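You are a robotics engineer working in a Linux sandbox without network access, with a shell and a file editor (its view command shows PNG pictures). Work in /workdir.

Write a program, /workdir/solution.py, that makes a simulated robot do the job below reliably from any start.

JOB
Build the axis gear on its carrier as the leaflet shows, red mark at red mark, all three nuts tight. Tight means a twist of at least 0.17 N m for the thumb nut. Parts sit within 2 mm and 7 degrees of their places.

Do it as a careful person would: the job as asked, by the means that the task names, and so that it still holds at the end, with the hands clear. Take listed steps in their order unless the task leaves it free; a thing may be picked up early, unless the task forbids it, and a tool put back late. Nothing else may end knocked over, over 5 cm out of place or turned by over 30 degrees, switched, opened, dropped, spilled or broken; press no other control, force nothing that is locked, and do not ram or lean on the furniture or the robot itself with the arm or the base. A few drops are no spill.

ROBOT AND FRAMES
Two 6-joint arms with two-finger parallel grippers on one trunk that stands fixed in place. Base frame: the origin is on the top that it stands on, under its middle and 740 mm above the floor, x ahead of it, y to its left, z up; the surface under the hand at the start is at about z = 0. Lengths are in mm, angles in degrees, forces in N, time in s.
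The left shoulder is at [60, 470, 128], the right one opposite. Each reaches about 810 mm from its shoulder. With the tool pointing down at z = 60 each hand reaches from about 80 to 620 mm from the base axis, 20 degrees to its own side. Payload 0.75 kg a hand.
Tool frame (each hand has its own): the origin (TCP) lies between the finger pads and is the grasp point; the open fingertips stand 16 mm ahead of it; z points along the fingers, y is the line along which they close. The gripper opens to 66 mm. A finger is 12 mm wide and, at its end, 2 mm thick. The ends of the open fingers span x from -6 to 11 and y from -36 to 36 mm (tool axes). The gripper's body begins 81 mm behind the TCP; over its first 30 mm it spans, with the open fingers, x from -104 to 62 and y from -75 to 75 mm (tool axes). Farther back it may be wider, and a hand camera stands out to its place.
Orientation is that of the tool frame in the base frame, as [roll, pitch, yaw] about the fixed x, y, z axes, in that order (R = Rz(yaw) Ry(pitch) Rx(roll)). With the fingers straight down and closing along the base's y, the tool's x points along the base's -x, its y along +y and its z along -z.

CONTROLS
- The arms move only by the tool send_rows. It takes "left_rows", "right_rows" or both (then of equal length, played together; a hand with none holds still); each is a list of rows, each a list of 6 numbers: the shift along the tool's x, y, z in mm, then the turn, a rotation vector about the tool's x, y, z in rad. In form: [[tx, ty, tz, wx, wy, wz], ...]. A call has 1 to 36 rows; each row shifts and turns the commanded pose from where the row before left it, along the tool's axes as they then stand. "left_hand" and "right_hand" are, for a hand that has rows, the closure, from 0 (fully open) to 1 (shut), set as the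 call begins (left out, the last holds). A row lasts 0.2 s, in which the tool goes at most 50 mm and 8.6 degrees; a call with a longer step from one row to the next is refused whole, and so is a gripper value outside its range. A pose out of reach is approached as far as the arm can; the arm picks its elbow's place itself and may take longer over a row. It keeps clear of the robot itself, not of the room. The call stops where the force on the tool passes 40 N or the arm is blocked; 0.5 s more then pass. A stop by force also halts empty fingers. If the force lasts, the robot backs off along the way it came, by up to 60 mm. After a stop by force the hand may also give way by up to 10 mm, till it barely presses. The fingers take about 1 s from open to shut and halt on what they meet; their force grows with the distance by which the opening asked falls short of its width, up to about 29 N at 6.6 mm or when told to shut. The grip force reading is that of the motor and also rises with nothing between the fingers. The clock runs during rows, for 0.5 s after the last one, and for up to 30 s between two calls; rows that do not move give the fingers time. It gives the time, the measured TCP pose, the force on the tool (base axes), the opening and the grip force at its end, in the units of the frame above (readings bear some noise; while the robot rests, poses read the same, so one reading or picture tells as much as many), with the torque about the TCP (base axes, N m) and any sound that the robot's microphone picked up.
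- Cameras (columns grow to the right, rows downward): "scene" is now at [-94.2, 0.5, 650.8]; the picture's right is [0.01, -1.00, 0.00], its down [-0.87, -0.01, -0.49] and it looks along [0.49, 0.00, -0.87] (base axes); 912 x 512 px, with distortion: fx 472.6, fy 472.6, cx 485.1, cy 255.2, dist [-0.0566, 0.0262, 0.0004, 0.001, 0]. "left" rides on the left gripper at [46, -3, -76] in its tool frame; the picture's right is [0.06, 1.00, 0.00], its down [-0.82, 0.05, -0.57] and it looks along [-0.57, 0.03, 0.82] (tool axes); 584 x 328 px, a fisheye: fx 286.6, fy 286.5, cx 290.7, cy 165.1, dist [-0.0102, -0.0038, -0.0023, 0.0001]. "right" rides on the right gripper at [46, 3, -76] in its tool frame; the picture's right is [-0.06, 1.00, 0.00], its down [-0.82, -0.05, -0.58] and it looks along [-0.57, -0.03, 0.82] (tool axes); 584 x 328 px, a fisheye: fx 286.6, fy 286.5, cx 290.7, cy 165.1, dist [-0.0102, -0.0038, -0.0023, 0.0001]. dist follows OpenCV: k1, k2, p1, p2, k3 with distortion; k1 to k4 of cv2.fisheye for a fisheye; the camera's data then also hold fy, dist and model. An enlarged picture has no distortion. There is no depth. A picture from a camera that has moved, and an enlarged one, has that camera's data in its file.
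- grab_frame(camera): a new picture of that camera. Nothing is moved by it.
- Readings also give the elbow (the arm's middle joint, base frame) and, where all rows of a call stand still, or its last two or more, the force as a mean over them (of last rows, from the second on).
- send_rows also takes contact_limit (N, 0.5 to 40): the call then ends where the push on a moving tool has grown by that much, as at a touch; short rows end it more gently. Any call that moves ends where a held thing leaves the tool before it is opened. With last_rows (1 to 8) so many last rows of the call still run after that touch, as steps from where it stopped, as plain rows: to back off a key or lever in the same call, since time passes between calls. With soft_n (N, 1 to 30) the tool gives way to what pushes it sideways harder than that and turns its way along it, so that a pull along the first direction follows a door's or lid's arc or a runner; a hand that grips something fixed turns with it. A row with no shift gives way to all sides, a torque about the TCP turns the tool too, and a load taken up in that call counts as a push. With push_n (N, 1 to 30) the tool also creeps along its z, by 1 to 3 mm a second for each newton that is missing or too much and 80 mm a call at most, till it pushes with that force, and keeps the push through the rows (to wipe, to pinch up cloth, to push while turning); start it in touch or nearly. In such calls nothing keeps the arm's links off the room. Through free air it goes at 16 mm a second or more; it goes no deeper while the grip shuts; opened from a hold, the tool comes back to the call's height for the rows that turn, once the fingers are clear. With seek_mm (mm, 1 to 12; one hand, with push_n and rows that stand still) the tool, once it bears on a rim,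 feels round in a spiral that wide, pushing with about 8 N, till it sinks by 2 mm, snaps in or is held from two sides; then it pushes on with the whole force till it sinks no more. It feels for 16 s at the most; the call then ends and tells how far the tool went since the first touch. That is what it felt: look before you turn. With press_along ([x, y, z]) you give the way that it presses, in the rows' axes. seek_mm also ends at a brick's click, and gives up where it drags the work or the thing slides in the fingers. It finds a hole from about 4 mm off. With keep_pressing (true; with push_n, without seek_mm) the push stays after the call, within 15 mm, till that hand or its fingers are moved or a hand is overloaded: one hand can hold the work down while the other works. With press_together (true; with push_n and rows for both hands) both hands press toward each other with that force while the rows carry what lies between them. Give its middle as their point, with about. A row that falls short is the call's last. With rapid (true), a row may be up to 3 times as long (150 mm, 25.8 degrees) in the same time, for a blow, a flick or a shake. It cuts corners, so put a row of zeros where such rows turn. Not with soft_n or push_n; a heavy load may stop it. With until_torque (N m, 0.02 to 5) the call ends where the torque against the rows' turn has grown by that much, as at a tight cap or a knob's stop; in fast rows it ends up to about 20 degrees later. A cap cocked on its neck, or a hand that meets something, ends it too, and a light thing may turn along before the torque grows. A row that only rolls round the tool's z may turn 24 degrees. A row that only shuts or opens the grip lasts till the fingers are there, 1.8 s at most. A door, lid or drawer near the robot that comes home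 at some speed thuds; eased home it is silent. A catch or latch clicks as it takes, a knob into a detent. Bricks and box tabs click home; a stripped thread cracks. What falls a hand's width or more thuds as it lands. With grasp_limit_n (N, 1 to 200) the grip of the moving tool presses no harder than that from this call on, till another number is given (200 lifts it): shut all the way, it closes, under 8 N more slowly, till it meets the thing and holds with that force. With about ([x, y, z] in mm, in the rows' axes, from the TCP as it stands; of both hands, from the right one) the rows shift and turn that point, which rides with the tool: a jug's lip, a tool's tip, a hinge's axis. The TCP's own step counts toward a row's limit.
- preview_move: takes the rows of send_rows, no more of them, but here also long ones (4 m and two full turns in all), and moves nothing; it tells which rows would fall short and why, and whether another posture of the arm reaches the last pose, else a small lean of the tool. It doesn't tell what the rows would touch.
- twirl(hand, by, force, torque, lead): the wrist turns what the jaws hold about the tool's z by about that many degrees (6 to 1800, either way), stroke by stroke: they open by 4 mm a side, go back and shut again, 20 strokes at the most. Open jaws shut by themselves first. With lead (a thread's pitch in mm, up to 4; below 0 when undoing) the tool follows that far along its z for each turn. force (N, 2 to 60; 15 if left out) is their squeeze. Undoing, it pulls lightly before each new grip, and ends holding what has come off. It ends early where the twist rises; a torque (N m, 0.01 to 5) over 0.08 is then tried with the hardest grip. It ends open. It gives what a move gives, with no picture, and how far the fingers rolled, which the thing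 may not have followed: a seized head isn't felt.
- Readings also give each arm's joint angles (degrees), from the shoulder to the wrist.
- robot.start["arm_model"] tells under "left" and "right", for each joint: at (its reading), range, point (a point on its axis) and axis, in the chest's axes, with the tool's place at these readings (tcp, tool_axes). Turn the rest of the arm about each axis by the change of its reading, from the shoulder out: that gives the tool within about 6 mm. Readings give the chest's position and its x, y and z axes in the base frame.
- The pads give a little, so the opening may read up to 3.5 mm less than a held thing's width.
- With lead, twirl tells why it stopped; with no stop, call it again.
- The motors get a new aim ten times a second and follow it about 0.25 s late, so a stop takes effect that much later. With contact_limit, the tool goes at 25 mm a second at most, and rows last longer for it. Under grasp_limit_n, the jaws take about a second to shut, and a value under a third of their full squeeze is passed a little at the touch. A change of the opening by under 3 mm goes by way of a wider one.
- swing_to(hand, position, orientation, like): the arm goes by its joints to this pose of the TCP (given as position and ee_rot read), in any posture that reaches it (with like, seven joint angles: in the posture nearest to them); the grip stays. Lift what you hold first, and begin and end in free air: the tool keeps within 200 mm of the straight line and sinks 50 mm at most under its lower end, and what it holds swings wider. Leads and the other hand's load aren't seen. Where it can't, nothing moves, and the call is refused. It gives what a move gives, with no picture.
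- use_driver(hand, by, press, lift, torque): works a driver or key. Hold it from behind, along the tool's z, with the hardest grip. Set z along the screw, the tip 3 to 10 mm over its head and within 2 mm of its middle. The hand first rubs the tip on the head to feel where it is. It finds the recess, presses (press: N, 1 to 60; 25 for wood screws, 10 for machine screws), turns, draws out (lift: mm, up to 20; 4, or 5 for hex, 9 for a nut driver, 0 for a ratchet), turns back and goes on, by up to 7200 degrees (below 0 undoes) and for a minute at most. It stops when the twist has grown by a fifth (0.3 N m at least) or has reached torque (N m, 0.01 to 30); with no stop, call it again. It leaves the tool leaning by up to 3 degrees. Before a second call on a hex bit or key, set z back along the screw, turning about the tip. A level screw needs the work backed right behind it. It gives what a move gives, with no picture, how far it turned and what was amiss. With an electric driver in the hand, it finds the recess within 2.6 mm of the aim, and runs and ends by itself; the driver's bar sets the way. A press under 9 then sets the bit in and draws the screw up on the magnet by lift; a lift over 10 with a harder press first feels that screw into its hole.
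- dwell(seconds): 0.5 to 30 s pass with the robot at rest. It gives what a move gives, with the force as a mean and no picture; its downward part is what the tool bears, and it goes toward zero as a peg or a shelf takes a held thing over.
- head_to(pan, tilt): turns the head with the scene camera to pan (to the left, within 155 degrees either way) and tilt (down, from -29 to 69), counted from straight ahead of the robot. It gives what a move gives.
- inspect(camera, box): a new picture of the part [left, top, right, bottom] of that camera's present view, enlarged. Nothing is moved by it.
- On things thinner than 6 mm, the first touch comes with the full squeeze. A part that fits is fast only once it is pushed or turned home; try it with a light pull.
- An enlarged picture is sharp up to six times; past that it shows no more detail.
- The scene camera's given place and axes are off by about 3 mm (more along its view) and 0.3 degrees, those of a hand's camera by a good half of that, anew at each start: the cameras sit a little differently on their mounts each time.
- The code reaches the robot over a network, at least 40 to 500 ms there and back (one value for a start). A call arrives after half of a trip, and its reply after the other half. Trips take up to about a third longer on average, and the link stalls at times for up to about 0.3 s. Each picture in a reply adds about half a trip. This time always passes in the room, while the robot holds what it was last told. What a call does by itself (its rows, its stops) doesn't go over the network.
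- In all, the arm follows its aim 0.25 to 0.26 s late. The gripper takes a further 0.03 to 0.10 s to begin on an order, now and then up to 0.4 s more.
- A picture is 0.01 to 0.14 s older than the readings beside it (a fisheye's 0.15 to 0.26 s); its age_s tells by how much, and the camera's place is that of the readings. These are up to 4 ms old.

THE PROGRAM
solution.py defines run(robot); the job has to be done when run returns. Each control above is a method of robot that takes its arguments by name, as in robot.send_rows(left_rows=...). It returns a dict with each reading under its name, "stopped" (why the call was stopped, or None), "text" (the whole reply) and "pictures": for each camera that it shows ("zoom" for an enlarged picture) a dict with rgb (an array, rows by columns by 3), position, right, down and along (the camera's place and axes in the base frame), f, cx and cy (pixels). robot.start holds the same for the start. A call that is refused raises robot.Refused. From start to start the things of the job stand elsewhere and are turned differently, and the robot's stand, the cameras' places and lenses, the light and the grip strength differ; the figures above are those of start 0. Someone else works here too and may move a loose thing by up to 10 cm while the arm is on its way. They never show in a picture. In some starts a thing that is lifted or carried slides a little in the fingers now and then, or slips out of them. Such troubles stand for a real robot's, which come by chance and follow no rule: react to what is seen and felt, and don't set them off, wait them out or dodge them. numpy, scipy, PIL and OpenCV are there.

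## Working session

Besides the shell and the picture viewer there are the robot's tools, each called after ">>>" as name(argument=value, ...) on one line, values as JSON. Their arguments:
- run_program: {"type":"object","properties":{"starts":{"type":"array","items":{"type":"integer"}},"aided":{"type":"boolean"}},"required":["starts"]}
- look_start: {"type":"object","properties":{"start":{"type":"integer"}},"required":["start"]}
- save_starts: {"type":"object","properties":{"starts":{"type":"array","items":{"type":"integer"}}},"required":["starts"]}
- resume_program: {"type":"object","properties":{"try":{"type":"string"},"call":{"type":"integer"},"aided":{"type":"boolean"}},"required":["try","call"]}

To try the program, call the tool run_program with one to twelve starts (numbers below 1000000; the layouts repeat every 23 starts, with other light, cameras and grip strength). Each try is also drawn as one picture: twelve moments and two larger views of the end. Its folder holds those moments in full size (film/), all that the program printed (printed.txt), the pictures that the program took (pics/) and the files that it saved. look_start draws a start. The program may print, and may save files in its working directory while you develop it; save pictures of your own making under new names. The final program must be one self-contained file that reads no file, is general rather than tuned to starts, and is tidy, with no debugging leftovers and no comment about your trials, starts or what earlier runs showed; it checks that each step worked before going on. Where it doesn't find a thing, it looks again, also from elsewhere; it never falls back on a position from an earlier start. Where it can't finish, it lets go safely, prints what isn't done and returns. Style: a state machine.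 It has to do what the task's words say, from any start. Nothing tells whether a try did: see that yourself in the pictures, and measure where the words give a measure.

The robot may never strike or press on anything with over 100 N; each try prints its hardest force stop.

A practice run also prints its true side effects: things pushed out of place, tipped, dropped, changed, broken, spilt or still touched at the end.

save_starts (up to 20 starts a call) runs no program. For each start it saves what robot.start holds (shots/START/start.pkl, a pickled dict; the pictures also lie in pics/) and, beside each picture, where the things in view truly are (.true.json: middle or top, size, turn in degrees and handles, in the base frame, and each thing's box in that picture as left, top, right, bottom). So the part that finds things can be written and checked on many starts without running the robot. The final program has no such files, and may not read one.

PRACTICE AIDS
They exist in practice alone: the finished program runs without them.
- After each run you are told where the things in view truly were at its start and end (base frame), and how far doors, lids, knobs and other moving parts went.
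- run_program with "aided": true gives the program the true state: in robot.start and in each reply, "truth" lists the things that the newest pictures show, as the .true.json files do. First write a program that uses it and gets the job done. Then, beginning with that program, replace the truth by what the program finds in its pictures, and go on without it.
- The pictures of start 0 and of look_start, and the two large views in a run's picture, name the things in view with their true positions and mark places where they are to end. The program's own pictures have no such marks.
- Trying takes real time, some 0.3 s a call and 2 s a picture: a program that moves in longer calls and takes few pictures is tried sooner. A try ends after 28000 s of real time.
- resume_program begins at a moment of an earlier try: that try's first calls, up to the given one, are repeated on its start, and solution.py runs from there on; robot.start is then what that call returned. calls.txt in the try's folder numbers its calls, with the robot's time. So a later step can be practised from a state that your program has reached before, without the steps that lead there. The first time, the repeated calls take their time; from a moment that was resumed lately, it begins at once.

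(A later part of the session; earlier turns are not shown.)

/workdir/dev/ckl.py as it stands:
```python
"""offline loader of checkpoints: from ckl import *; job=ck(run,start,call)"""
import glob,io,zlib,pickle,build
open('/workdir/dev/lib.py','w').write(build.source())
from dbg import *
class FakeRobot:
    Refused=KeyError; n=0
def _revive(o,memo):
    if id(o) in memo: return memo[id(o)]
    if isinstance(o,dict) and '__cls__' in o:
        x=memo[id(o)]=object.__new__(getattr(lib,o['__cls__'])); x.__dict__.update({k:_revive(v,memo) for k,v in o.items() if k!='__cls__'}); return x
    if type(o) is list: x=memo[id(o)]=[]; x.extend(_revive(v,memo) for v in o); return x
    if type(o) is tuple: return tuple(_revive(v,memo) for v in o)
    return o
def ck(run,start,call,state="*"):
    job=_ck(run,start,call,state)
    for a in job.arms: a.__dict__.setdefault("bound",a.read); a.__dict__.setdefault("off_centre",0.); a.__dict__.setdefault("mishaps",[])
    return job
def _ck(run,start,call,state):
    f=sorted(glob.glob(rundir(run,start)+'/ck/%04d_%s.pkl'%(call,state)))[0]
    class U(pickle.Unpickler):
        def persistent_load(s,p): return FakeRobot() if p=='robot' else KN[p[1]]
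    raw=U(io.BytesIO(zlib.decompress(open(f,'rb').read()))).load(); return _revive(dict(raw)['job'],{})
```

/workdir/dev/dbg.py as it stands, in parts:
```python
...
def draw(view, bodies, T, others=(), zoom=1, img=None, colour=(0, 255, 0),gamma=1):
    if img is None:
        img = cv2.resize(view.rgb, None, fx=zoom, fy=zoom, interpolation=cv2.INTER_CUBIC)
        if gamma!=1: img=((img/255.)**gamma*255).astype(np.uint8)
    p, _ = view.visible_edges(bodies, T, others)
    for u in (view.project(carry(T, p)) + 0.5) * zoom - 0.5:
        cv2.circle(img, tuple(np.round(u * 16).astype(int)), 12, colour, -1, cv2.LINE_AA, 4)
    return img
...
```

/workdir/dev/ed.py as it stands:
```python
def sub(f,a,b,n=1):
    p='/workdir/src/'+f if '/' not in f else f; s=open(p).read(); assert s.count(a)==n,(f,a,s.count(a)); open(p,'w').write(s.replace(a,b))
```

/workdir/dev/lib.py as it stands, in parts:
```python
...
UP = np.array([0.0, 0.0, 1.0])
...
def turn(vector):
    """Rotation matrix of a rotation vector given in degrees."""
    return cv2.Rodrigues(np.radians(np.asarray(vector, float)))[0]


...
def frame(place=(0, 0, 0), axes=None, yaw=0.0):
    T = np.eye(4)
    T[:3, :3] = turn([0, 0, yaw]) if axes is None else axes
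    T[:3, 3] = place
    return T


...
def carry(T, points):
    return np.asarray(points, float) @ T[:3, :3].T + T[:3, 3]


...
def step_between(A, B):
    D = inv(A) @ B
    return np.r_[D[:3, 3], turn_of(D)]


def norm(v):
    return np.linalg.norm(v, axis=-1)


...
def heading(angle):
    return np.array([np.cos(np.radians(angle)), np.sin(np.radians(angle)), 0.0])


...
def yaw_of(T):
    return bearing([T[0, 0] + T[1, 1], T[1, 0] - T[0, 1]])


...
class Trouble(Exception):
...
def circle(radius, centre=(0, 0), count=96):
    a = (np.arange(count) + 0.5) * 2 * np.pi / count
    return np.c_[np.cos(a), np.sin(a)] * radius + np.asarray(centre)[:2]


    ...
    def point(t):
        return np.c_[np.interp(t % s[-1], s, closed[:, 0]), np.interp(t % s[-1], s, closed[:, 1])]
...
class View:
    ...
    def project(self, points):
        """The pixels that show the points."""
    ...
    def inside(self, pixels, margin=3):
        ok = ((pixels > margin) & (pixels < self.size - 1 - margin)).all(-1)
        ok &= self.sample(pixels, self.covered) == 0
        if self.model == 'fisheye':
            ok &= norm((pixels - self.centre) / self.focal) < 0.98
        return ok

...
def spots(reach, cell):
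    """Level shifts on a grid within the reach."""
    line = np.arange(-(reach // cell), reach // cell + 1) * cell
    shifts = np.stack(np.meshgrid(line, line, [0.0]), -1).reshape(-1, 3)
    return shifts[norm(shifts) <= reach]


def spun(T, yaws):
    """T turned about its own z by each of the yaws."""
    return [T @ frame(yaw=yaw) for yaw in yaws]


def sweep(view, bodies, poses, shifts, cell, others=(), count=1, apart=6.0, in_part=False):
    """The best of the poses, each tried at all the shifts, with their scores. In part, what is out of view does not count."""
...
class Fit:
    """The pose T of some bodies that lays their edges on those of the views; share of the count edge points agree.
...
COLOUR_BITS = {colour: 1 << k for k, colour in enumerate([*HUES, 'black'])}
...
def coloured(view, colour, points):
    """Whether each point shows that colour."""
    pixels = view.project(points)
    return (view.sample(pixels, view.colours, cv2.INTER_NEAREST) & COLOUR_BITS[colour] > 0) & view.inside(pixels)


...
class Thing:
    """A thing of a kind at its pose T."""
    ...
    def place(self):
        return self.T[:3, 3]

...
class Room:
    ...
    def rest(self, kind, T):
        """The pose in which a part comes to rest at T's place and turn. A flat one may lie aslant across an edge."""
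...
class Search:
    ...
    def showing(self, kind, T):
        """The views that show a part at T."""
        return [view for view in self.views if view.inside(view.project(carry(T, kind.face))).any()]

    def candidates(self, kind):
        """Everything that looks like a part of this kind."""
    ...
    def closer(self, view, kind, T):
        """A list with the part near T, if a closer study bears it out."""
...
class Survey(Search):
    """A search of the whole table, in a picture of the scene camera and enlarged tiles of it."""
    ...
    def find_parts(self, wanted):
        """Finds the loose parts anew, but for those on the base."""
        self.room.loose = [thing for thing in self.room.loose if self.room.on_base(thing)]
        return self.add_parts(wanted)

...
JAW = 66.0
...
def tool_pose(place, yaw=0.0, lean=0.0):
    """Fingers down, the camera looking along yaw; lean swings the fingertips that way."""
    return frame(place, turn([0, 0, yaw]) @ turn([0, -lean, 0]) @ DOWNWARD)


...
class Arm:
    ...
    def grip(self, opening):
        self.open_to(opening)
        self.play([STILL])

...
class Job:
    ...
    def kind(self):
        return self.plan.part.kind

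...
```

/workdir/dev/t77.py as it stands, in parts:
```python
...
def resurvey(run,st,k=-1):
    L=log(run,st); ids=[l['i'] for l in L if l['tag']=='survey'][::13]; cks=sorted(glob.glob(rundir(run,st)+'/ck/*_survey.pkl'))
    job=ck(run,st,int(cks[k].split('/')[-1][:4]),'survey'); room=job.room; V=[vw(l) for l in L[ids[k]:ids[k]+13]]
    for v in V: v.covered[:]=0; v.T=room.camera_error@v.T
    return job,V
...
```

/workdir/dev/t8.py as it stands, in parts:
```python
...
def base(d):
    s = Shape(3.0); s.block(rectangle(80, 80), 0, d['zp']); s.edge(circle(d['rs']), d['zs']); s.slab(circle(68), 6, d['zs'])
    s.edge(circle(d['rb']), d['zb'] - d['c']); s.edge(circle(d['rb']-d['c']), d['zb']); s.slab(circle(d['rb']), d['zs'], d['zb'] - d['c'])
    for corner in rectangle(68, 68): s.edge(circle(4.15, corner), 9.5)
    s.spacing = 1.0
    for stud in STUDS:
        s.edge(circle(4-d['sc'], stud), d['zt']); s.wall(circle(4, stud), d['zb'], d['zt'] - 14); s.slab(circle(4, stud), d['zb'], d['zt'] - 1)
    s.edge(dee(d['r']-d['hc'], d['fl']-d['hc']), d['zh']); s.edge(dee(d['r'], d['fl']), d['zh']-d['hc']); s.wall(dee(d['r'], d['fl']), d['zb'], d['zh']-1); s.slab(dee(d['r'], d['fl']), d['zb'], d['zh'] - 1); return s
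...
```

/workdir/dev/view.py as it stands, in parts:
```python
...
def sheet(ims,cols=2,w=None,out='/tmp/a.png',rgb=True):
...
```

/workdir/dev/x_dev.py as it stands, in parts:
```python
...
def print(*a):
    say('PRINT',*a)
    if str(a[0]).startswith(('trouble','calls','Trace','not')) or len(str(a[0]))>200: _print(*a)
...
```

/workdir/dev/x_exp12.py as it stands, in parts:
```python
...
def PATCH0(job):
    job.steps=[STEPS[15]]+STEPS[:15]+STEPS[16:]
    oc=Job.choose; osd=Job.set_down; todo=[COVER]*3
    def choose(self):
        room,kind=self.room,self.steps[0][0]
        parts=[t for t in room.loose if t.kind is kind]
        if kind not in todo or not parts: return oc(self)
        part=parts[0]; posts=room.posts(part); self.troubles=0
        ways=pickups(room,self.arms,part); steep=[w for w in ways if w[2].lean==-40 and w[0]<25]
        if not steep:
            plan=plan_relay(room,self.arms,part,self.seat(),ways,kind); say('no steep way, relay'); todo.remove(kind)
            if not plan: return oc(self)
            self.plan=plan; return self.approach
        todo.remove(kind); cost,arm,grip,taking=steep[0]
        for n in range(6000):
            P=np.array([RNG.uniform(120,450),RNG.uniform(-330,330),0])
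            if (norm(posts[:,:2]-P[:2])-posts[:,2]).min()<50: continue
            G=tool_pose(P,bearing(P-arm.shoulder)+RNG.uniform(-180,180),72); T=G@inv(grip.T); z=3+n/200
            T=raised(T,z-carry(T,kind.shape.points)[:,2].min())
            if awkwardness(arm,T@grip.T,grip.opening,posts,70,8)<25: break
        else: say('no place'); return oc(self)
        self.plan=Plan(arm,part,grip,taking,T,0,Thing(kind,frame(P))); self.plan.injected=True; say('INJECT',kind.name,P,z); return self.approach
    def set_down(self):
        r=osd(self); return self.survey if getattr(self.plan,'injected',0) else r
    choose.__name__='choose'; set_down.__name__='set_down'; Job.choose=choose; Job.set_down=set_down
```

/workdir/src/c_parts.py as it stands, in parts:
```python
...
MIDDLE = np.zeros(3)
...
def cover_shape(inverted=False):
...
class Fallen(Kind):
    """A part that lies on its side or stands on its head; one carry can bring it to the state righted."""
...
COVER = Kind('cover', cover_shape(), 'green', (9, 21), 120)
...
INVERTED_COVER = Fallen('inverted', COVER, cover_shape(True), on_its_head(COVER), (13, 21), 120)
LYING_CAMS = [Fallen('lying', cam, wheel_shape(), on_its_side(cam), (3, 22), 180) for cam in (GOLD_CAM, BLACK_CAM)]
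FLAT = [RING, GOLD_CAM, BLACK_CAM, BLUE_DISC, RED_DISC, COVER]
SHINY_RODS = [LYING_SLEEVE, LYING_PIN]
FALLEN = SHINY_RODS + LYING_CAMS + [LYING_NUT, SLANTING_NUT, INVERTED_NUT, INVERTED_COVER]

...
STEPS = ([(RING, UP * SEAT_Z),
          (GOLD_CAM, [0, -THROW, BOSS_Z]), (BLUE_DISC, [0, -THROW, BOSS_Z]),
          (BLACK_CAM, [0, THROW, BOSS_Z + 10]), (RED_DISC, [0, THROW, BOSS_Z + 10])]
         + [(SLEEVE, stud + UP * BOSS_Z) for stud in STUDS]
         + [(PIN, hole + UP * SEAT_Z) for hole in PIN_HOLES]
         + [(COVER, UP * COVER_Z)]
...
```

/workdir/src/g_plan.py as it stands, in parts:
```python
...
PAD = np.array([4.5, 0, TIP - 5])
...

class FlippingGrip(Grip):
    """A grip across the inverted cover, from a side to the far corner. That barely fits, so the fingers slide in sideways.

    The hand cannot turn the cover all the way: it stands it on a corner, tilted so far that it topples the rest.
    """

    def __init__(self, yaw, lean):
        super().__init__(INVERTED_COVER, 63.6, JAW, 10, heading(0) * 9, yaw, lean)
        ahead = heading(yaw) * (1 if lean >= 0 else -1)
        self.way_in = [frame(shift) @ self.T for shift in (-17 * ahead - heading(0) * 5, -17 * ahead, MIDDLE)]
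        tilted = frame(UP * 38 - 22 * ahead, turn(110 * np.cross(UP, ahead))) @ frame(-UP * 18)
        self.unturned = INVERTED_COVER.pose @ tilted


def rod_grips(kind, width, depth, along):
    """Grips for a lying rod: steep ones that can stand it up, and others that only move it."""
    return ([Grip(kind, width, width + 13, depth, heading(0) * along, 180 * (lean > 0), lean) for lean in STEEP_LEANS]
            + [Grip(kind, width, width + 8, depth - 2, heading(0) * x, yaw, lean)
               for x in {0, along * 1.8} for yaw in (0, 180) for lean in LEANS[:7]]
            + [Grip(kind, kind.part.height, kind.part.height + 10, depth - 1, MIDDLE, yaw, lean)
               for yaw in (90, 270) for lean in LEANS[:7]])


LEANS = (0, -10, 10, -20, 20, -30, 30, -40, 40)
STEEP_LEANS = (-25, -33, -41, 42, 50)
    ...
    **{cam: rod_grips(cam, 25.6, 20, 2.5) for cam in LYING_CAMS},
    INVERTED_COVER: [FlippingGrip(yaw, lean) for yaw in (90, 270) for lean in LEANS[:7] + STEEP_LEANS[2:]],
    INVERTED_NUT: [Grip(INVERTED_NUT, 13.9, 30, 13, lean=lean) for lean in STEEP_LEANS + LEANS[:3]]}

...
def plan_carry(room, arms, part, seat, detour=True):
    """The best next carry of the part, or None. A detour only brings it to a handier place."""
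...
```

```bash
cd /workdir/dev; python - <<'E'
from ed import sub
s=open('../src/g_plan.py').read()
a=s.index('class FlippingGrip'); b=s.index('def rod_grips')
s=s[:a]+'''class FlippingGrip(Grip):
    """A grip on the overturned cover, with the pads at the point and the fingertips leaning toward the bearing ahead.

    The hand cannot turn the cover all the way: it turns it by the angle and lets go at the height, where it topples the
    rest. Where the cover barely fits between the fingers, they slide in by way of the shifts.
    """

    def __init__(self, kind, width, point, ahead, lean, angle, height, shifts=()):
        super().__init__(kind, width, JAW, kind.height - point[2] + 7, lean=lean)
        self.T = tool_pose(point, ahead + 180 * (lean < 0), lean) @ frame(-PAD)
        self.way_in = [frame(shift) @ self.T for shift in (*shifts, MIDDLE)]
        tilted = frame(UP * height - heading(ahead) * 18, turn(heading(ahead + 90) * angle)) @ frame(-UP * 18)
        self.unturned = kind.pose @ tilted


'''+s[b:]
open('../src/g_plan.py','w').write(s)
sub('g_plan.py',"""    INVERTED_COVER: [FlippingGrip(yaw, lean) for yaw in (90, 270) for lean in LEANS[:7] + STEEP_LEANS[2:]],
""","""    INVERTED_COVER: [FlippingGrip(INVERTED_COVER, 63.6, [9, 0, 17.5], 90 * y, lean, 110, 38, ([-5, -17 * y, 0], [0, -17 * y, 0]))
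                     for y in (-1, 1) for lean in LEANS[:7] + STEEP_LEANS[2:]],
    LEANING_COVER: [FlippingGrip(LEANING_COVER, 22, [12.5, 0, 10], 180, lean, 88, 19) for lean in STEEP_LEANS[1:]],
""")
sub('c_parts.py',"""LYING_CAMS = [""","""LEANING_COVER = Fallen('leaning', COVER, cover_shape(True), frame(UP * 21.8, turn([0, -47, 0]) @ turn([180, 0, 0])), (9, 18), 360)
LYING_CAMS = [""")
sub('c_parts.py',"INVERTED_NUT, INVERTED_COVER]","INVERTED_NUT, INVERTED_COVER, LEANING_COVER]")
E
cat > t83.py <<'E'
from t77 import *
ims=[]
for st in (201,203,206,200,207):
    job,V=resurvey(35,st,1); room=job.room; S=Survey(room,V[0],V[1:]); room.loose=[]; t0=time.time(); f=S.find_parts([COVER])
    print(st,'%.0fs'%(time.time()-t0),[(t.kind.name,t.place.round(),round(t.score,2),round(yaw_of(t.T))) for t in f])
    for t in room.loose:
        v=min(V[1:13],key=lambda v:norm((v.project(t.middle)-v.size/2)/v.size)); u=np.round(v.project(t.middle)).astype(int); r=110
        ims.append(cv2.copyMakeBorder(draw(v,t.kind.body,t.T),r,r,r,r,0)[u[1]:u[1]+2*r,u[0]:u[0]+2*r])
        if t.kind is LEANING_COVER:
            fit=Fit(S.showing(t.kind,t.T),t.kind.body,t.T,[3,3,.3,5,5,5]); print('   free',step_between(t.T,fit.T),fit.share)
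sheet(ims,3,440)
rng=np.random.default_rng(0); room.built=[Thing(k,room.base.T@frame(p)) for k,p in STEPS[:15]]; seat=room.base.T@frame(STEPS[15][1])
room.strangers=room.strangers[room.strangers[:,1]>450]
for K in (LEANING_COVER,INVERTED_COVER):
  out=[]
  while len(out)<30:
    P=room.base.place+heading(rng.uniform(0,360))*rng.uniform(110,280); room.loose=[]; t=Thing(K,frame(P,yaw=rng.uniform(0,360)))
    posts=room.posts()
    if (norm(posts[:,:2]-P[:2])-posts[:,2]).min()<30 or P[0]>480 or P[0]<60: continue
    room.loose=[t]; p=plan_carry(room,job.arms,t,seat); out.append(p and '%d/%d%s'%(p.grip.lean,p.cost,'' if p.rest.kind is COVER else 'r'))
  print(K.name,*out,flush=True)
E
python t83.py
```

```text
201 0s []
203 1s [('leaning cover', array([ 365., -287.,    0.]), np.float64(0.76), -73), ('leaning cover', array([ 365., -287.,    0.]), np.float64(0.76), -73)]
   free [ 0.33 -0.14  0.04 -0.06 -1.23 -0.2 ] 0.6335901629082465
206 1s [('leaning cover', array([363., 167.,   0.]), np.float64(0.85), 26)]
   free [ 0.72  0.21 -0.02  0.4  -2.3   0.37] 0.6112111157999769
200 1s [('cover', array([446., 239.,   0.]), np.float64(0.59), 1), ('inverted cover', array([434., 233.,   0.]), np.float64(0.76), 1)]
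207 1s [('cover', array([ 175., -174.,    0.]), np.float64(0.49), 42), ('inverted cover', array([ 168., -169.,    0.]), np.float64(0.66), 42), ('inverted cover', array([ 168., -169.,    0.]), np.float64(0.66), 42)]
leaning cover -33/13 -33/18 -33/15 42/10 -33/13 None None None -33/15 -33/19 -33/28 None None None 42/68 None None -33/82 None 42/79 -33/74 42/20 -33/77 -33/10 None 42/16 None 42/83 -33/10 -33/17
inverted cover 0/18r -41/17 0/18r -41/28 -41/17 -41/23 -41/24 0/18r -41/23 -41/14 0/18r -41/28 -41/14 -41/33 -41/25 0/18r -41/15 0/18r -41/26 -41/26 -41/14 0/18r -41/17 -41/16 -41/30 -41/27 0/18r 0/18r 0/18r -41/28
```

View /tmp/a.png

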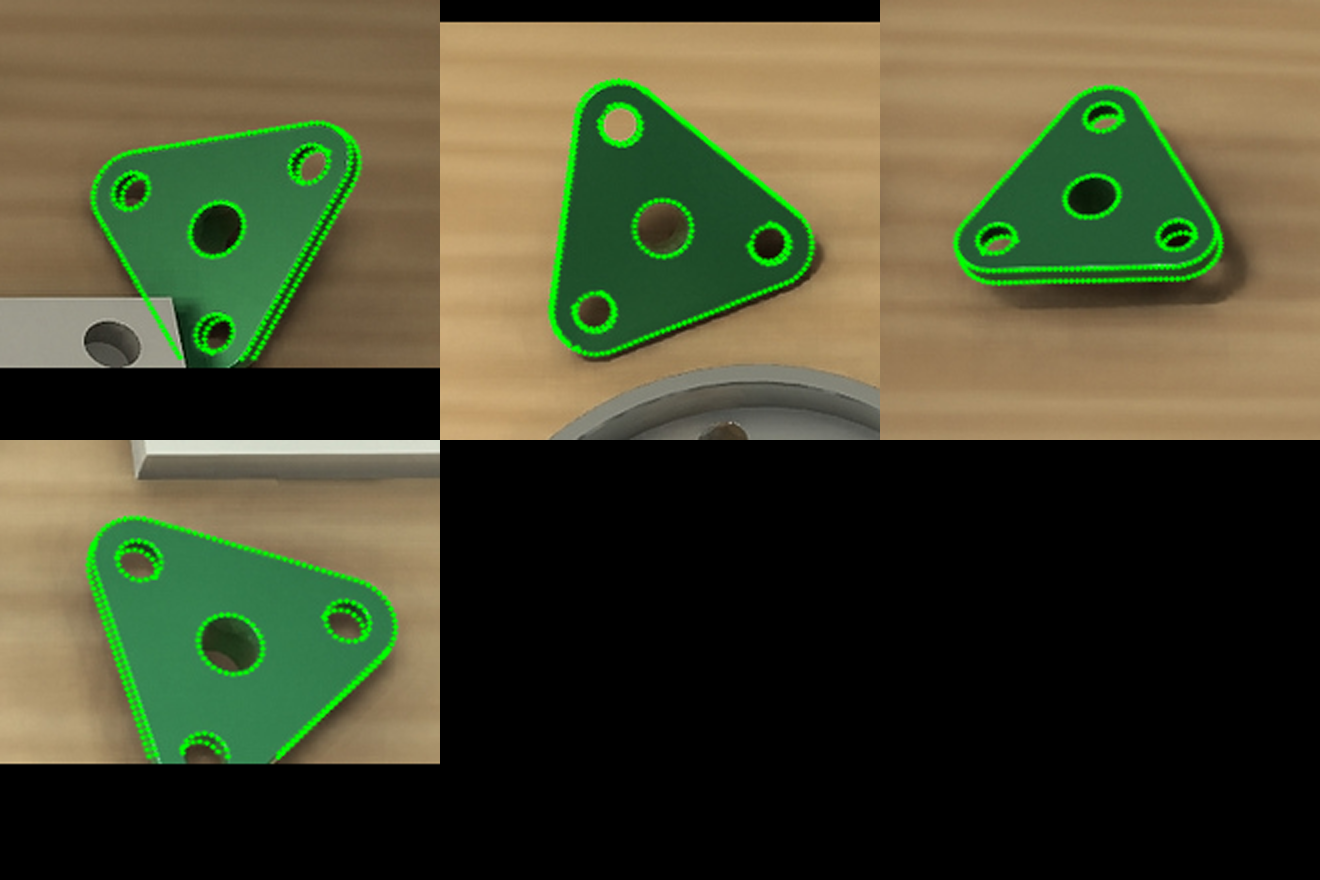

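```bash
cd /workdir/dev; python - <<'E'
from ed import sub
sub('c_parts.py',"frame(UP * 21.8, turn([0, -47, 0])","frame(UP * 21.8, turn([0, -48.5, 0])")
E
cat > t84.py <<'E'
from t77 import *
job,V=resurvey(35,201,1); room=job.room; S=Survey(room,V[0],V[1:]); P=np.array([171,-206,15.]); ims=[]
for k,v in enumerate(S.views):
    if v.inside(v.project(P+spots(40,10))).any():
        im=v.rgb.copy()
        for u in v.project(S.shares[k][::40]+UP*15): cv2.circle(im,tuple(np.round(u).astype(int)),1,(255,0,0),-1)
        ims.append(im); K=LEANING_COVER
        print(k,[(round(s,2),T[:3,3],round(yaw_of(T))) for s,T in sweep(v,K.body,spun(frame(P*[1,1,0]),K.yaws),spots(24,2),2)])
sheet(ims,2,800)
E
python t84.py
```

```text
0 [(np.float64(0.15), array([ 163., -228.,    0.]), 148)]
1 [(np.float64(0.18), array([ 159., -186.,    0.]), -124)]
4 [(np.float64(0.22), array([ 187., -200.,    0.]), -157)]
5 [(np.float64(0.22), array([ 187., -202.,    0.]), -162)]
```

View /tmp/a.png

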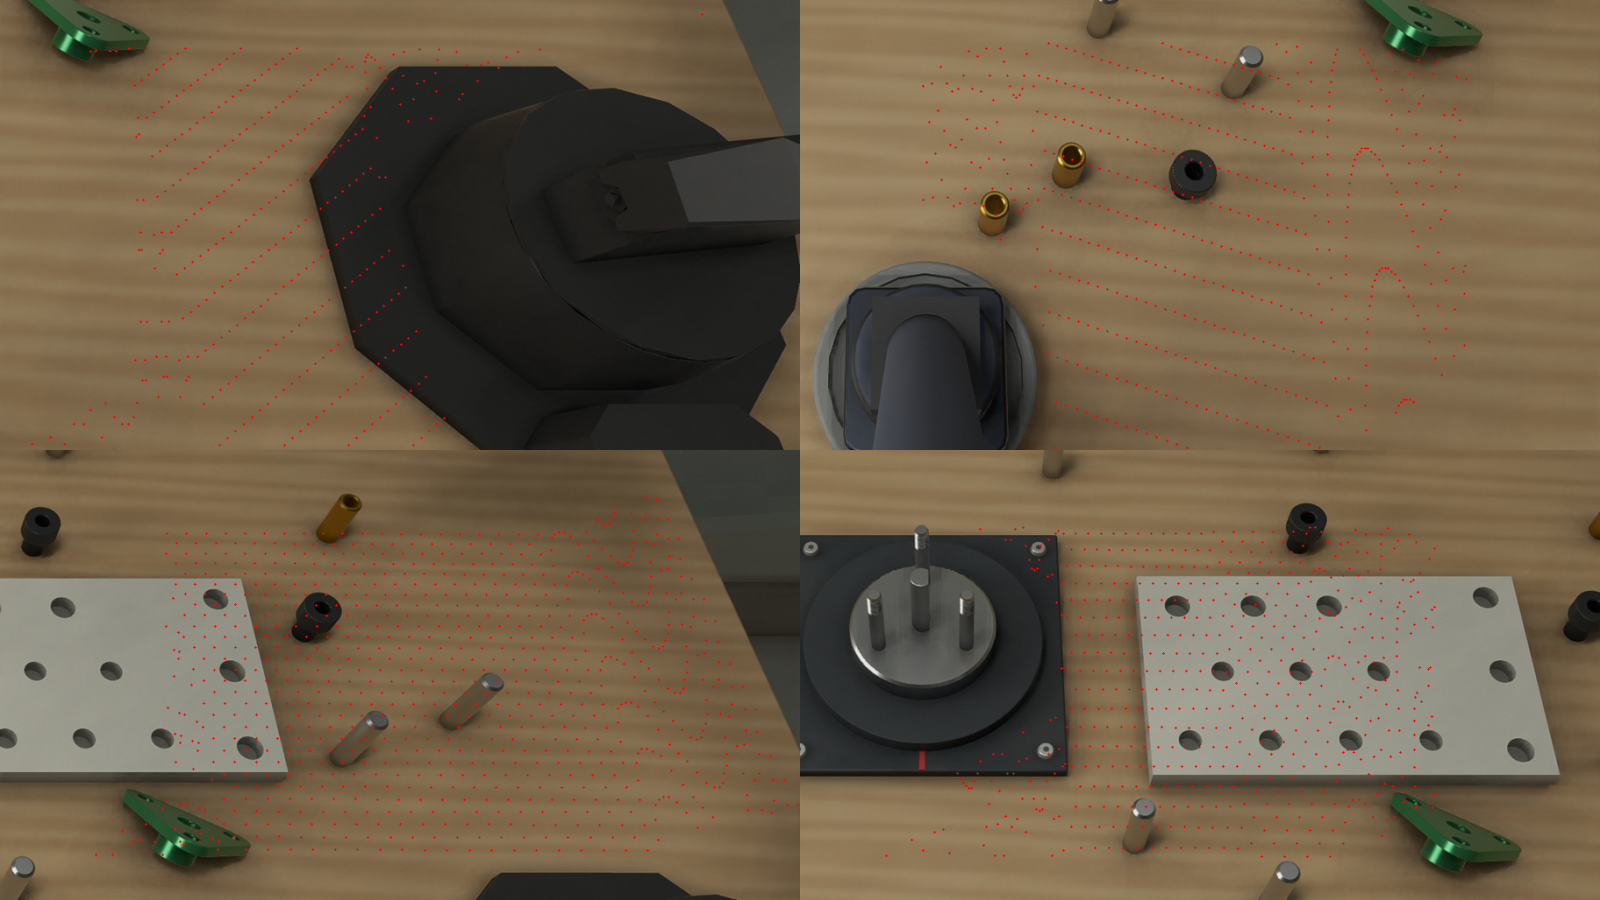

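```bash
cd /workdir/dev; cat > t84.py <<'E'
from t77 import *
job,V=resurvey(35,201,1); room=job.room; S=Survey(room,V[0],V[1:]); P=np.array([165,-240,15.]); ims=[]
K=LEANING_COVER
for k in (4,5):
    v=S.views[k]
    for s,T in sweep(v,K.body,spun(frame(P*[1,1,0]),K.yaws),spots(40,2),2):
        fit=Fit([v],K.body,T,[3,3,.3,.1,.1,8],widths=(1.5,.7)); T2=fit.T
        print(k,round(s,2),T[:3,3],round(yaw_of(T)),fit.share,[t.score for t in S.closer(v,K,T)],coloured(v,'green',carry(T,K.face))*1)
        u=np.round(v.project(T[:3,3]+UP*20)).astype(int); r=110
        im=draw(v,K.body,T2)
        for w in v.project(carry(T,K.face)): cv2.circle(im,tuple(np.round(w).astype(int)),2,(255,0,0),-1)
        ims.append(cv2.copyMakeBorder(im,r,r,r,r,0)[u[1]:u[1]+2*r,u[0]:u[0]+2*r])
        ims.append(cv2.copyMakeBorder(np.dstack([((v.colours&COLOUR_BITS['green'])>0)*np.uint8(255)]*3),r,r,r,r,0)[u[1]:u[1]+2*r,u[0]:u[0]+2*r])
sheet(ims,4,400)
E
python t84.py
```

```text
4 0.49 [ 179. -262.    0.] 154 0.4668531159354235 [] [1 1 0 0 0 0 0 0 0 0 1 1]
5 0.5 [ 179. -262.    0.] 154 0.475249919810076 [] [1 1 0 0 0 0 0 0 0 0 1 1]
```

View /tmp/a.png

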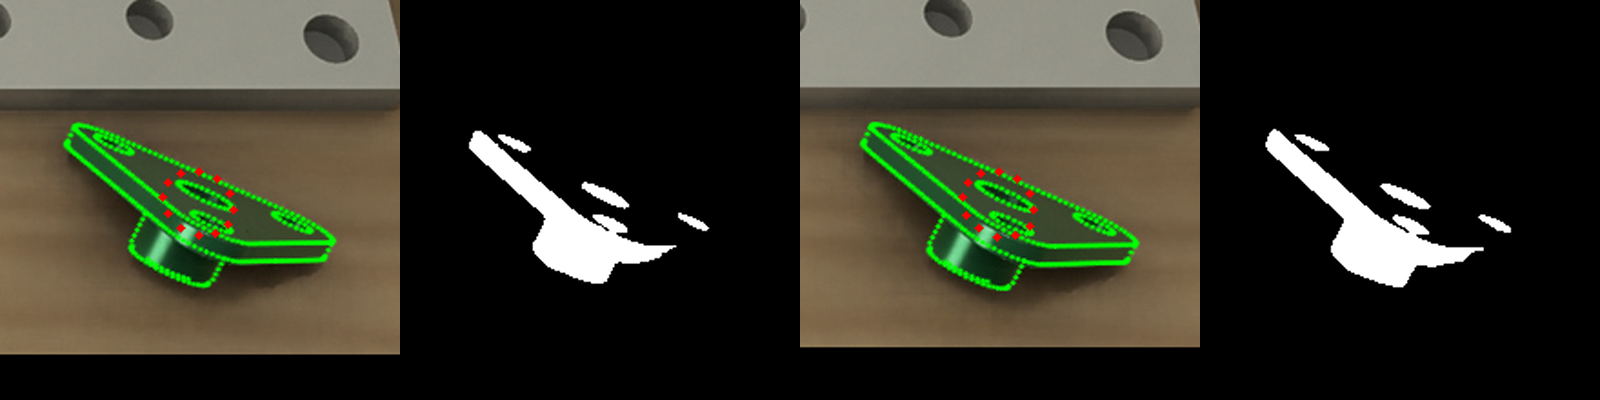

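```bash
cd /workdir/dev; cat > t85.py <<'E'
from t77 import *
SS=[]
for st in (201,203,206):
    job,V=resurvey(35,st,1); SS.append(Survey(job.room,V[0],V[1:]))
K=LEANING_COVER
for face in ((9,18),(8,9),(8,4),(6,6),(10,6),(6,1)):
    K.face=np.c_[circle(face[0],count=12),np.full(12,face[1])]; out=[]
    for S in SS:
        c=S.candidates(K); out.append([(round(t.score,2),round(np.max([coloured(v,'green',carry(t.T,K.face)).mean() for v in S.views]),2)) for t in c][:1])
    print(face,*out,flush=True)
E
python t85.py | sed 's/np.float64//g'
```

```text
(9, 18) [] [((0.82), (1.0))] [((0.91), (0.75))]
(8, 9) [((0.61), (0.75))] [((0.82), (1.0))] [((0.91), (0.75))]
(8, 4) [((0.61), (0.67))] [((0.82), (1.0))] [((0.91), (0.83))]
(6, 6) [((0.61), (0.67))] [((0.82), (1.0))] [((0.91), (0.83))]
(10, 6) [((0.61), (0.83))] [((0.82), (1.0))] [((0.91), (0.83))]
(6, 1) [((0.61), (0.83))] [((0.82), (1.0))] [((0.91), (1.0))]
```

```bash
cd /workdir/dev; python - <<'E'
from ed import sub
sub('c_parts.py',"turn([180, 0, 0])), (9, 18), 360)","turn([180, 0, 0])), (7, 3), 360)")
E
sed -i 's/todo=\[COVER\]\*3/todo=[COVER]*2/' x_exp12.py; python mk.py --x x_exp12.py --stop "(name=='grasp' and job.kind is COVER and not job.plan.rest) or (name in('choose','search') and job.robot.n>230)"
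```

```text
['approach', 'begin', 'bring', 'calibrate', 'check', 'choose', 'finish', 'grasp', 'insert', 'let_go', 'recover', 'release', 'screw', 'search', 'set_down', 'survey', 'tighten']
```

>>> run_program(starts=[200,201,202,203,205,206,207])

```text
start 200: the program ran to its end; ended at 311 s after 159 calls; force stops 0; side effects: none; picture: runs/036_start200/film.png
truly, at the start (base frame, mm): pin ring middle [140.0, 253.0, 13.0], turned -168.0 degrees; gold cam middle [262.0, 238.0, 5.0], turned -97.0 degrees; blue disc middle [299.0, 420.0, 5.0], turned 97.0 degrees; black cam middle [161.0, 25.0, 5.0], turned 149.0 degrees; red disc middle [436.0, 366.0, 5.0], turned 145.0 degrees; ring pin middle [504.0, -26.0, 24.0], turned -140.0 degrees; ring pin middle [437.0, -68.0, 24.0], turned 92.0 degrees; ring pin middle [180.0, -97.0, 24.0], turned -15.0 degrees; ring pin middle [416.0, -226.0, 24.0], turned -88.0 degrees; ring pin middle [294.0, -307.0, 28.0], turned -124.0 degrees; ring pin middle [172.0, -58.0, 24.0], turned 169.0 degrees; ring pin middle [511.0, 79.0, 24.0], turned 99.0 degrees; roller sleeve middle [183.0, -213.0, 17.0], turned -71.0 degrees; roller sleeve middle [271.0, 156.0, 17.0], turned -112.0 degrees; roller sleeve middle [483.0, -220.0, 17.0], turned 47.0 degrees; carrier cover middle [334.0, 164.0, 11.0], turned 100.0 degrees
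truly, at the end (base frame, mm): pin ring middle [140.0, 253.0, 13.0], turned -168.0 degrees; gold cam middle [262.0, 238.0, 5.0], turned -97.0 degrees; blue disc middle [299.0, 420.0, 5.0], turned 97.0 degrees; black cam middle [161.0, 25.0, 5.0], turned 149.0 degrees; red disc middle [436.0, 366.0, 5.0], turned 145.0 degrees; ring pin middle [504.0, -26.0, 24.0], turned -140.0 degrees; ring pin middle [437.0, -68.0, 24.0], turned 92.0 degrees; ring pin middle [180.0, -97.0, 24.0], turned -15.0 degrees; ring pin middle [416.0, -226.0, 24.0], turned -88.0 degrees; ring pin middle [294.0, -307.0, 28.0], turned -124.0 degrees; ring pin middle [172.0, -58.0, 24.0], turned 169.0 degrees; ring pin middle [511.0, 79.0, 24.0], turned 99.0 degrees; roller sleeve middle [183.0, -213.0, 17.0], turned -71.0 degrees; roller sleeve middle [271.0, 156.0, 17.0], turned -112.0 degrees; roller sleeve middle [483.0, -220.0, 17.0], turned 47.0 degrees; carrier cover middle [394.0, 213.0, 11.0], turned 67.0 degrees
calls 159 real 765 s left 19

start 201: the program ran to its end; ended at 429 s after 204 calls; force stops 0; side effects: none; picture: runs/036_start201/film.png
truly, at the start (base frame, mm): pin ring middle [246.0, 260.0, 13.0], turned 3.0 degrees; gold cam middle [409.0, 289.0, 5.0], turned -77.0 degrees; blue disc middle [202.0, 427.0, 5.0], turned -32.0 degrees; black cam middle [363.0, 237.0, 5.0], turned -20.0 degrees; red disc middle [548.0, 337.0, 5.0], turned 72.0 degrees; ring pin middle [439.0, -59.0, 24.0], turned 79.0 degrees; ring pin middle [368.0, 137.0, 24.0], turned -61.0 degrees; ring pin middle [235.0, -363.0, 24.0], turned -166.0 degrees; ring pin middle [150.0, -162.0, 24.0], turned -29.0 degrees; ring pin middle [259.0, -432.0, 24.0], turned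 65.0 degrees; ring pin middle [460.0, -231.0, 24.0], turned 122.0 degrees; ring pin middle [185.0, -94.0, 24.0], turned -31.0 degrees; roller sleeve middle [392.0, -393.0, 17.0], turned -140.0 degrees; roller sleeve middle [104.0, -72.0, 17.0], turned -107.0 degrees; roller sleeve middle [79.0, -34.0, 17.0], turned -69.0 degrees; carrier cover middle [468.0, -166.0, 11.0], turned 89.0 degrees
truly, at the end (base frame, mm): pin ring middle [246.0, 260.0, 13.0], turned 3.0 degrees; gold cam middle [409.0, 289.0, 5.0], turned -77.0 degrees; blue disc middle [202.0, 427.0, 5.0], turned -32.0 degrees; black cam middle [363.0, 237.0, 5.0], turned -20.0 degrees; red disc middle [548.0, 337.0, 5.0], turned 72.0 degrees; ring pin middle [439.0, -59.0, 24.0], turned 79.0 degrees; ring pin middle [368.0, 137.0, 24.0], turned -61.0 degrees; ring pin middle [235.0, -363.0, 24.0], turned -166.0 degrees; ring pin middle [150.0, -162.0, 24.0], turned -29.0 degrees; ring pin middle [259.0, -432.0, 24.0], turned 65.0 degrees; ring pin middle [460.0, -231.0, 24.0], turned 122.0 degrees; ring pin middle [185.0, -94.0, 24.0], turned -31.0 degrees; roller sleeve middle [392.0, -393.0, 17.0], turned -140.0 degrees; roller sleeve middle [104.0, -72.0, 17.0], turned -107.0 degrees; roller sleeve middle [79.0, -34.0, 17.0], turned -69.0 degrees; carrier cover middle [101.0, 183.0, 11.0], turned 87.0 degrees
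trouble: a pose is out of reach
calls 204 real 923 s left 19

start 202: the program ran to its end; ended at 315 s after 157 calls; force stops 0; side effects: none; picture: runs/036_start202/film.png
truly, at the start (base frame, mm): pin ring middle [128.0, 268.0, 13.0], turned 12.0 degrees; gold cam middle [430.0, 275.0, 5.0], turned 95.0 degrees; blue disc middle [381.0, 428.0, 5.0], turned -23.0 degrees; black cam middle [103.0, 57.0, 5.0], turned 51.0 degrees; red disc middle [552.0, 363.0, 5.0], turned -18.0 degrees; ring pin middle [152.0, -12.0, 24.0], turned 38.0 degrees; ring pin middle [510.0, -217.0, 24.0], turned -175.0 degrees; ring pin middle [318.0, 228.0, 24.0], turned 32.0 degrees; ring pin middle [99.0, -154.0, 24.0], turned -84.0 degrees; ring pin middle [395.0, -248.0, 24.0], turned -19.0 degrees; ring pin middle [385.0, 190.0, 24.0], turned -171.0 degrees; ring pin middle [192.0, 44.0, 24.0], turned -5.0 degrees; roller sleeve middle [430.0, 48.0, 17.0], turned -55.0 degrees; roller sleeve middle [443.0, -12.0, 17.0], turned 42.0 degrees; roller sleeve middle [187.0, -16.0, 17.0], turned 31.0 degrees; carrier cover middle [444.0, -110.0, 11.0], turned -80.0 degrees
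truly, at the end (base frame, mm): pin ring middle [128.0, 268.0, 13.0], turned 12.0 degrees; gold cam middle [430.0, 275.0, 5.0], turned 95.0 degrees; blue disc middle [381.0, 428.0, 5.0], turned -23.0 degrees; black cam middle [103.0, 57.0, 5.0], turned 51.0 degrees; red disc middle [552.0, 363.0, 5.0], turned -18.0 degrees; ring pin middle [152.0, -12.0, 24.0], turned 38.0 degrees; ring pin middle [510.0, -217.0, 24.0], turned -175.0 degrees; ring pin middle [318.0, 228.0, 24.0], turned 32.0 degrees; ring pin middle [99.0, -154.0, 24.0], turned -84.0 degrees; ring pin middle [395.0, -248.0, 24.0], turned -19.0 degrees; ring pin middle [385.0, 190.0, 24.0], turned -171.0 degrees; ring pin middle [192.0, 44.0, 24.0], turned -5.0 degrees; roller sleeve middle [430.0, 48.0, 17.0], turned -55.0 degrees; roller sleeve middle [443.0, -12.0, 17.0], turned 42.0 degrees; roller sleeve middle [187.0, -16.0, 17.0], turned 31.0 degrees; carrier cover middle [123.0, -80.0, 11.0], turned 129.0 degrees
calls 157 real 716 s left 19

start 203: the program ran to its end; ended at 354 s after 189 calls; force stops 0; side effects: none; picture: runs/036_start203/film.png
truly, at the start (base frame, mm): pin ring middle [303.0, 410.0, 13.0], turned 111.0 degrees; gold cam middle [316.0, 214.0, 5.0], turned 94.0 degrees; blue disc middle [152.0, 105.0, 5.0], turned 42.0 degrees; black cam middle [251.0, 278.0, 5.0], turned 156.0 degrees; red disc middle [439.0, 246.0, 5.0], turned -81.0 degrees; ring pin middle [352.0, -387.0, 24.0], turned -128.0 degrees; ring pin middle [501.0, -186.0, 24.0], turned -126.0 degrees; ring pin middle [393.0, 48.0, 24.0], turned -139.0 degrees; ring pin middle [178.0, -236.0, 24.0], turned -65.0 degrees; ring pin middle [415.0, 85.0, 24.0], turned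 178.0 degrees; ring pin middle [146.0, 13.0, 24.0], turned -114.0 degrees; ring pin middle [163.0, -40.0, 24.0], turned -171.0 degrees; roller sleeve middle [418.0, 154.0, 17.0], turned 38.0 degrees; roller sleeve middle [462.0, 131.0, 17.0], turned -108.0 degrees; roller sleeve middle [85.0, -11.0, 17.0], turned 176.0 degrees; carrier cover middle [429.0, -66.0, 11.0], turned 70.0 degrees
truly, at the end (base frame, mm): pin ring middle [303.0, 410.0, 13.0], turned 111.0 degrees; gold cam middle [316.0, 214.0, 5.0], turned 94.0 degrees; blue disc middle [152.0, 105.0, 5.0], turned 42.0 degrees; black cam middle [251.0, 278.0, 5.0], turned 156.0 degrees; red disc middle [439.0, 246.0, 5.0], turned -81.0 degrees; ring pin middle [352.0, -387.0, 24.0], turned -128.0 degrees; ring pin middle [501.0, -186.0, 24.0], turned -126.0 degrees; ring pin middle [393.0, 48.0, 24.0], turned -139.0 degrees; ring pin middle [178.0, -236.0, 24.0], turned -65.0 degrees; ring pin middle [415.0, 85.0, 24.0], turned 178.0 degrees; ring pin middle [146.0, 13.0, 24.0], turned -114.0 degrees; ring pin middle [163.0, -40.0, 24.0], turned -171.0 degrees; roller sleeve middle [418.0, 154.0, 17.0], turned 38.0 degrees; roller sleeve middle [462.0, 131.0, 17.0], turned -108.0 degrees; roller sleeve middle [85.0, -11.0, 17.0], turned 176.0 degrees; carrier cover middle [125.0, 212.0, 11.0], turned 96.0 degrees
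trouble: the inverted cover is not where it was
calls 189 real 844 s left 19

start 205: the program ran to its end; ended at 317 s after 159 calls; force stops 0; side effects: none; picture: runs/036_start205/film.png
truly, at the start (base frame, mm): pin ring middle [180.0, 221.0, 13.0], turned 12.0 degrees; gold cam middle [326.0, 357.0, 5.0], turned 129.0 degrees; blue disc middle [201.0, 441.0, 5.0], turned 105.0 degrees; black cam middle [387.0, 231.0, 5.0], turned -114.0 degrees; red disc middle [434.0, 382.0, 5.0], turned -70.0 degrees; ring pin middle [442.0, 36.0, 24.0], turned 173.0 degrees; ring pin middle [485.0, -245.0, 24.0], turned -166.0 degrees; ring pin middle [430.0, -150.0, 24.0], turned -178.0 degrees; ring pin middle [387.0, -84.0, 24.0], turned 148.0 degrees; ring pin middle [381.0, -121.0, 24.0], turned -18.0 degrees; ring pin middle [467.0, -86.0, 24.0], turned 171.0 degrees; ring pin middle [378.0, -357.0, 24.0], turned -34.0 degrees; roller sleeve middle [550.0, -213.0, 17.0], turned 49.0 degrees; roller sleeve middle [411.0, -235.0, 17.0], turned -142.0 degrees; roller sleeve middle [421.0, -83.0, 17.0], turned -4.0 degrees; carrier cover middle [159.0, 56.0, 11.0], turned -85.0 degrees
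truly, at the end (base frame, mm): pin ring middle [180.0, 221.0, 13.0], turned 12.0 degrees; gold cam middle [326.0, 357.0, 5.0], turned 129.0 degrees; blue disc middle [201.0, 441.0, 5.0], turned 105.0 degrees; black cam middle [387.0, 231.0, 5.0], turned -114.0 degrees; red disc middle [434.0, 382.0, 5.0], turned -70.0 degrees; ring pin middle [442.0, 36.0, 24.0], turned 173.0 degrees; ring pin middle [485.0, -245.0, 24.0], turned -166.0 degrees; ring pin middle [430.0, -150.0, 24.0], turned -178.0 degrees; ring pin middle [387.0, -84.0, 24.0], turned 148.0 degrees; ring pin middle [381.0, -121.0, 24.0], turned -18.0 degrees; ring pin middle [467.0, -86.0, 24.0], turned 171.0 degrees; ring pin middle [378.0, -357.0, 24.0], turned -34.0 degrees; roller sleeve middle [550.0, -213.0, 17.0], turned 49.0 degrees; roller sleeve middle [411.0, -235.0, 17.0], turned -142.0 degrees; roller sleeve middle [421.0, -83.0, 17.0], turned -4.0 degrees; carrier cover middle [318.0, 264.0, 11.0], turned -170.0 degrees
calls 159 real 799 s left 19

start 206: the program ran to its end; ended at 308 s after 156 calls; force stops 0; side effects: none; picture: runs/036_start206/film.png
truly, at the start (base frame, mm): pin ring middle [256.0, 139.0, 13.0], turned -93.0 degrees; gold cam middle [147.0, 6.0, 5.0], turned -84.0 degrees; blue disc middle [95.0, 302.0, 5.0], turned -45.0 degrees; black cam middle [596.0, 197.0, 5.0], turned 152.0 degrees; red disc middle [370.0, 335.0, 5.0], turned 136.0 degrees; ring pin middle [222.0, -117.0, 24.0], turned -67.0 degrees; ring pin middle [183.0, -85.0, 24.0], turned -34.0 degrees; ring pin middle [527.0, -374.0, 24.0], turned 115.0 degrees; ring pin middle [101.0, -259.0, 24.0], turned -46.0 degrees; ring pin middle [423.0, 43.0, 24.0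], turned 178.0 degrees; ring pin middle [124.0, -43.0, 24.0], turned -103.0 degrees; ring pin middle [434.0, -380.0, 24.0], turned 70.0 degrees; roller sleeve middle [136.0, -285.0, 17.0], turned -113.0 degrees; roller sleeve middle [450.0, -105.0, 17.0], turned -176.0 degrees; roller sleeve middle [176.0, -33.0, 17.0], turned 170.0 degrees; carrier cover middle [411.0, 121.0, 11.0], turned 172.0 degrees
truly, at the end (base frame, mm): pin ring middle [256.0, 139.0, 13.0], turned -93.0 degrees; gold cam middle [147.0, 6.0, 5.0], turned -84.0 degrees; blue disc middle [95.0, 302.0, 5.0], turned -45.0 degrees; black cam middle [596.0, 197.0, 5.0], turned 152.0 degrees; red disc middle [370.0, 335.0, 5.0], turned 136.0 degrees; ring pin middle [222.0, -117.0, 24.0], turned -67.0 degrees; ring pin middle [183.0, -85.0, 24.0], turned -34.0 degrees; ring pin middle [527.0, -374.0, 24.0], turned 115.0 degrees; ring pin middle [101.0, -259.0, 24.0], turned -46.0 degrees; ring pin middle [423.0, 43.0, 24.0], turned 178.0 degrees; ring pin middle [124.0, -43.0, 24.0], turned -103.0 degrees; ring pin middle [434.0, -380.0, 24.0], turned 70.0 degrees; roller sleeve middle [136.0, -285.0, 17.0], turned -113.0 degrees; roller sleeve middle [450.0, -105.0, 17.0], turned -176.0 degrees; roller sleeve middle [176.0, -33.0, 17.0], turned 170.0 degrees; carrier cover middle [120.0, 187.0, 11.0], turned -153.0 degrees
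trouble: the left arm fell short: stopped in row 11 (left hand): the held thing left the tool; the commanded pose is now the measured one
calls 156 real 686 s left 19

start 207: the program ran to its end; ended at 336 s after 172 calls; force stops 0; side effects: none; picture: runs/036_start207/film.png
truly, at the start (base frame, mm): pin ring middle [350.0, 157.0, 13.0], turned -92.0 degrees; gold cam middle [409.0, -5.0, 5.0], turned -87.0 degrees; blue disc middle [122.0, 256.0, 5.0], turned -166.0 degrees; black cam middle [471.0, 213.0, 5.0], turned 81.0 degrees; red disc middle [452.0, 343.0, 5.0], turned 131.0 degrees; ring pin middle [191.0, -48.0, 24.0], turned -143.0 degrees; ring pin middle [92.0, -285.0, 24.0], turned -79.0 degrees; ring pin middle [416.0, -45.0, 24.0], turned 2.0 degrees; ring pin middle [412.0, -426.0, 24.0], turned 140.0 degrees; ring pin middle [436.0, 48.0, 24.0], turned -29.0 degrees; ring pin middle [243.0, 87.0, 24.0], turned -102.0 degrees; ring pin middle [184.0, -89.0, 24.0], turned -43.0 degrees; roller sleeve middle [378.0, -181.0, 17.0], turned -111.0 degrees; roller sleeve middle [114.0, 67.0, 17.0], turned -53.0 degrees; roller sleeve middle [159.0, -362.0, 17.0], turned 165.0 degrees; carrier cover middle [451.0, -180.0, 11.0], turned -66.0 degrees
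truly, at the end (base frame, mm): pin ring middle [350.0, 157.0, 13.0], turned -92.0 degrees; gold cam middle [409.0, -5.0, 5.0], turned -87.0 degrees; blue disc middle [122.0, 256.0, 5.0], turned -166.0 degrees; black cam middle [471.0, 213.0, 5.0], turned 81.0 degrees; red disc middle [452.0, 343.0, 5.0], turned 131.0 degrees; ring pin middle [191.0, -48.0, 24.0], turned -143.0 degrees; ring pin middle [92.0, -285.0, 24.0], turned -79.0 degrees; ring pin middle [416.0, -45.0, 24.0], turned 2.0 degrees; ring pin middle [412.0, -426.0, 24.0], turned 140.0 degrees; ring pin middle [436.0, 48.0, 24.0], turned -29.0 degrees; ring pin middle [243.0, 87.0, 24.0], turned -102.0 degrees; ring pin middle [184.0, -89.0, 24.0], turned -43.0 degrees; roller sleeve middle [378.0, -181.0, 17.0], turned -112.0 degrees; roller sleeve middle [114.0, 67.0, 17.0], turned -53.0 degrees; roller sleeve middle [159.0, -362.0, 17.0], turned 165.0 degrees; carrier cover middle [121.0, -180.0, 11.0], turned -78.0 degrees
calls 172 real 790 s left 19
```

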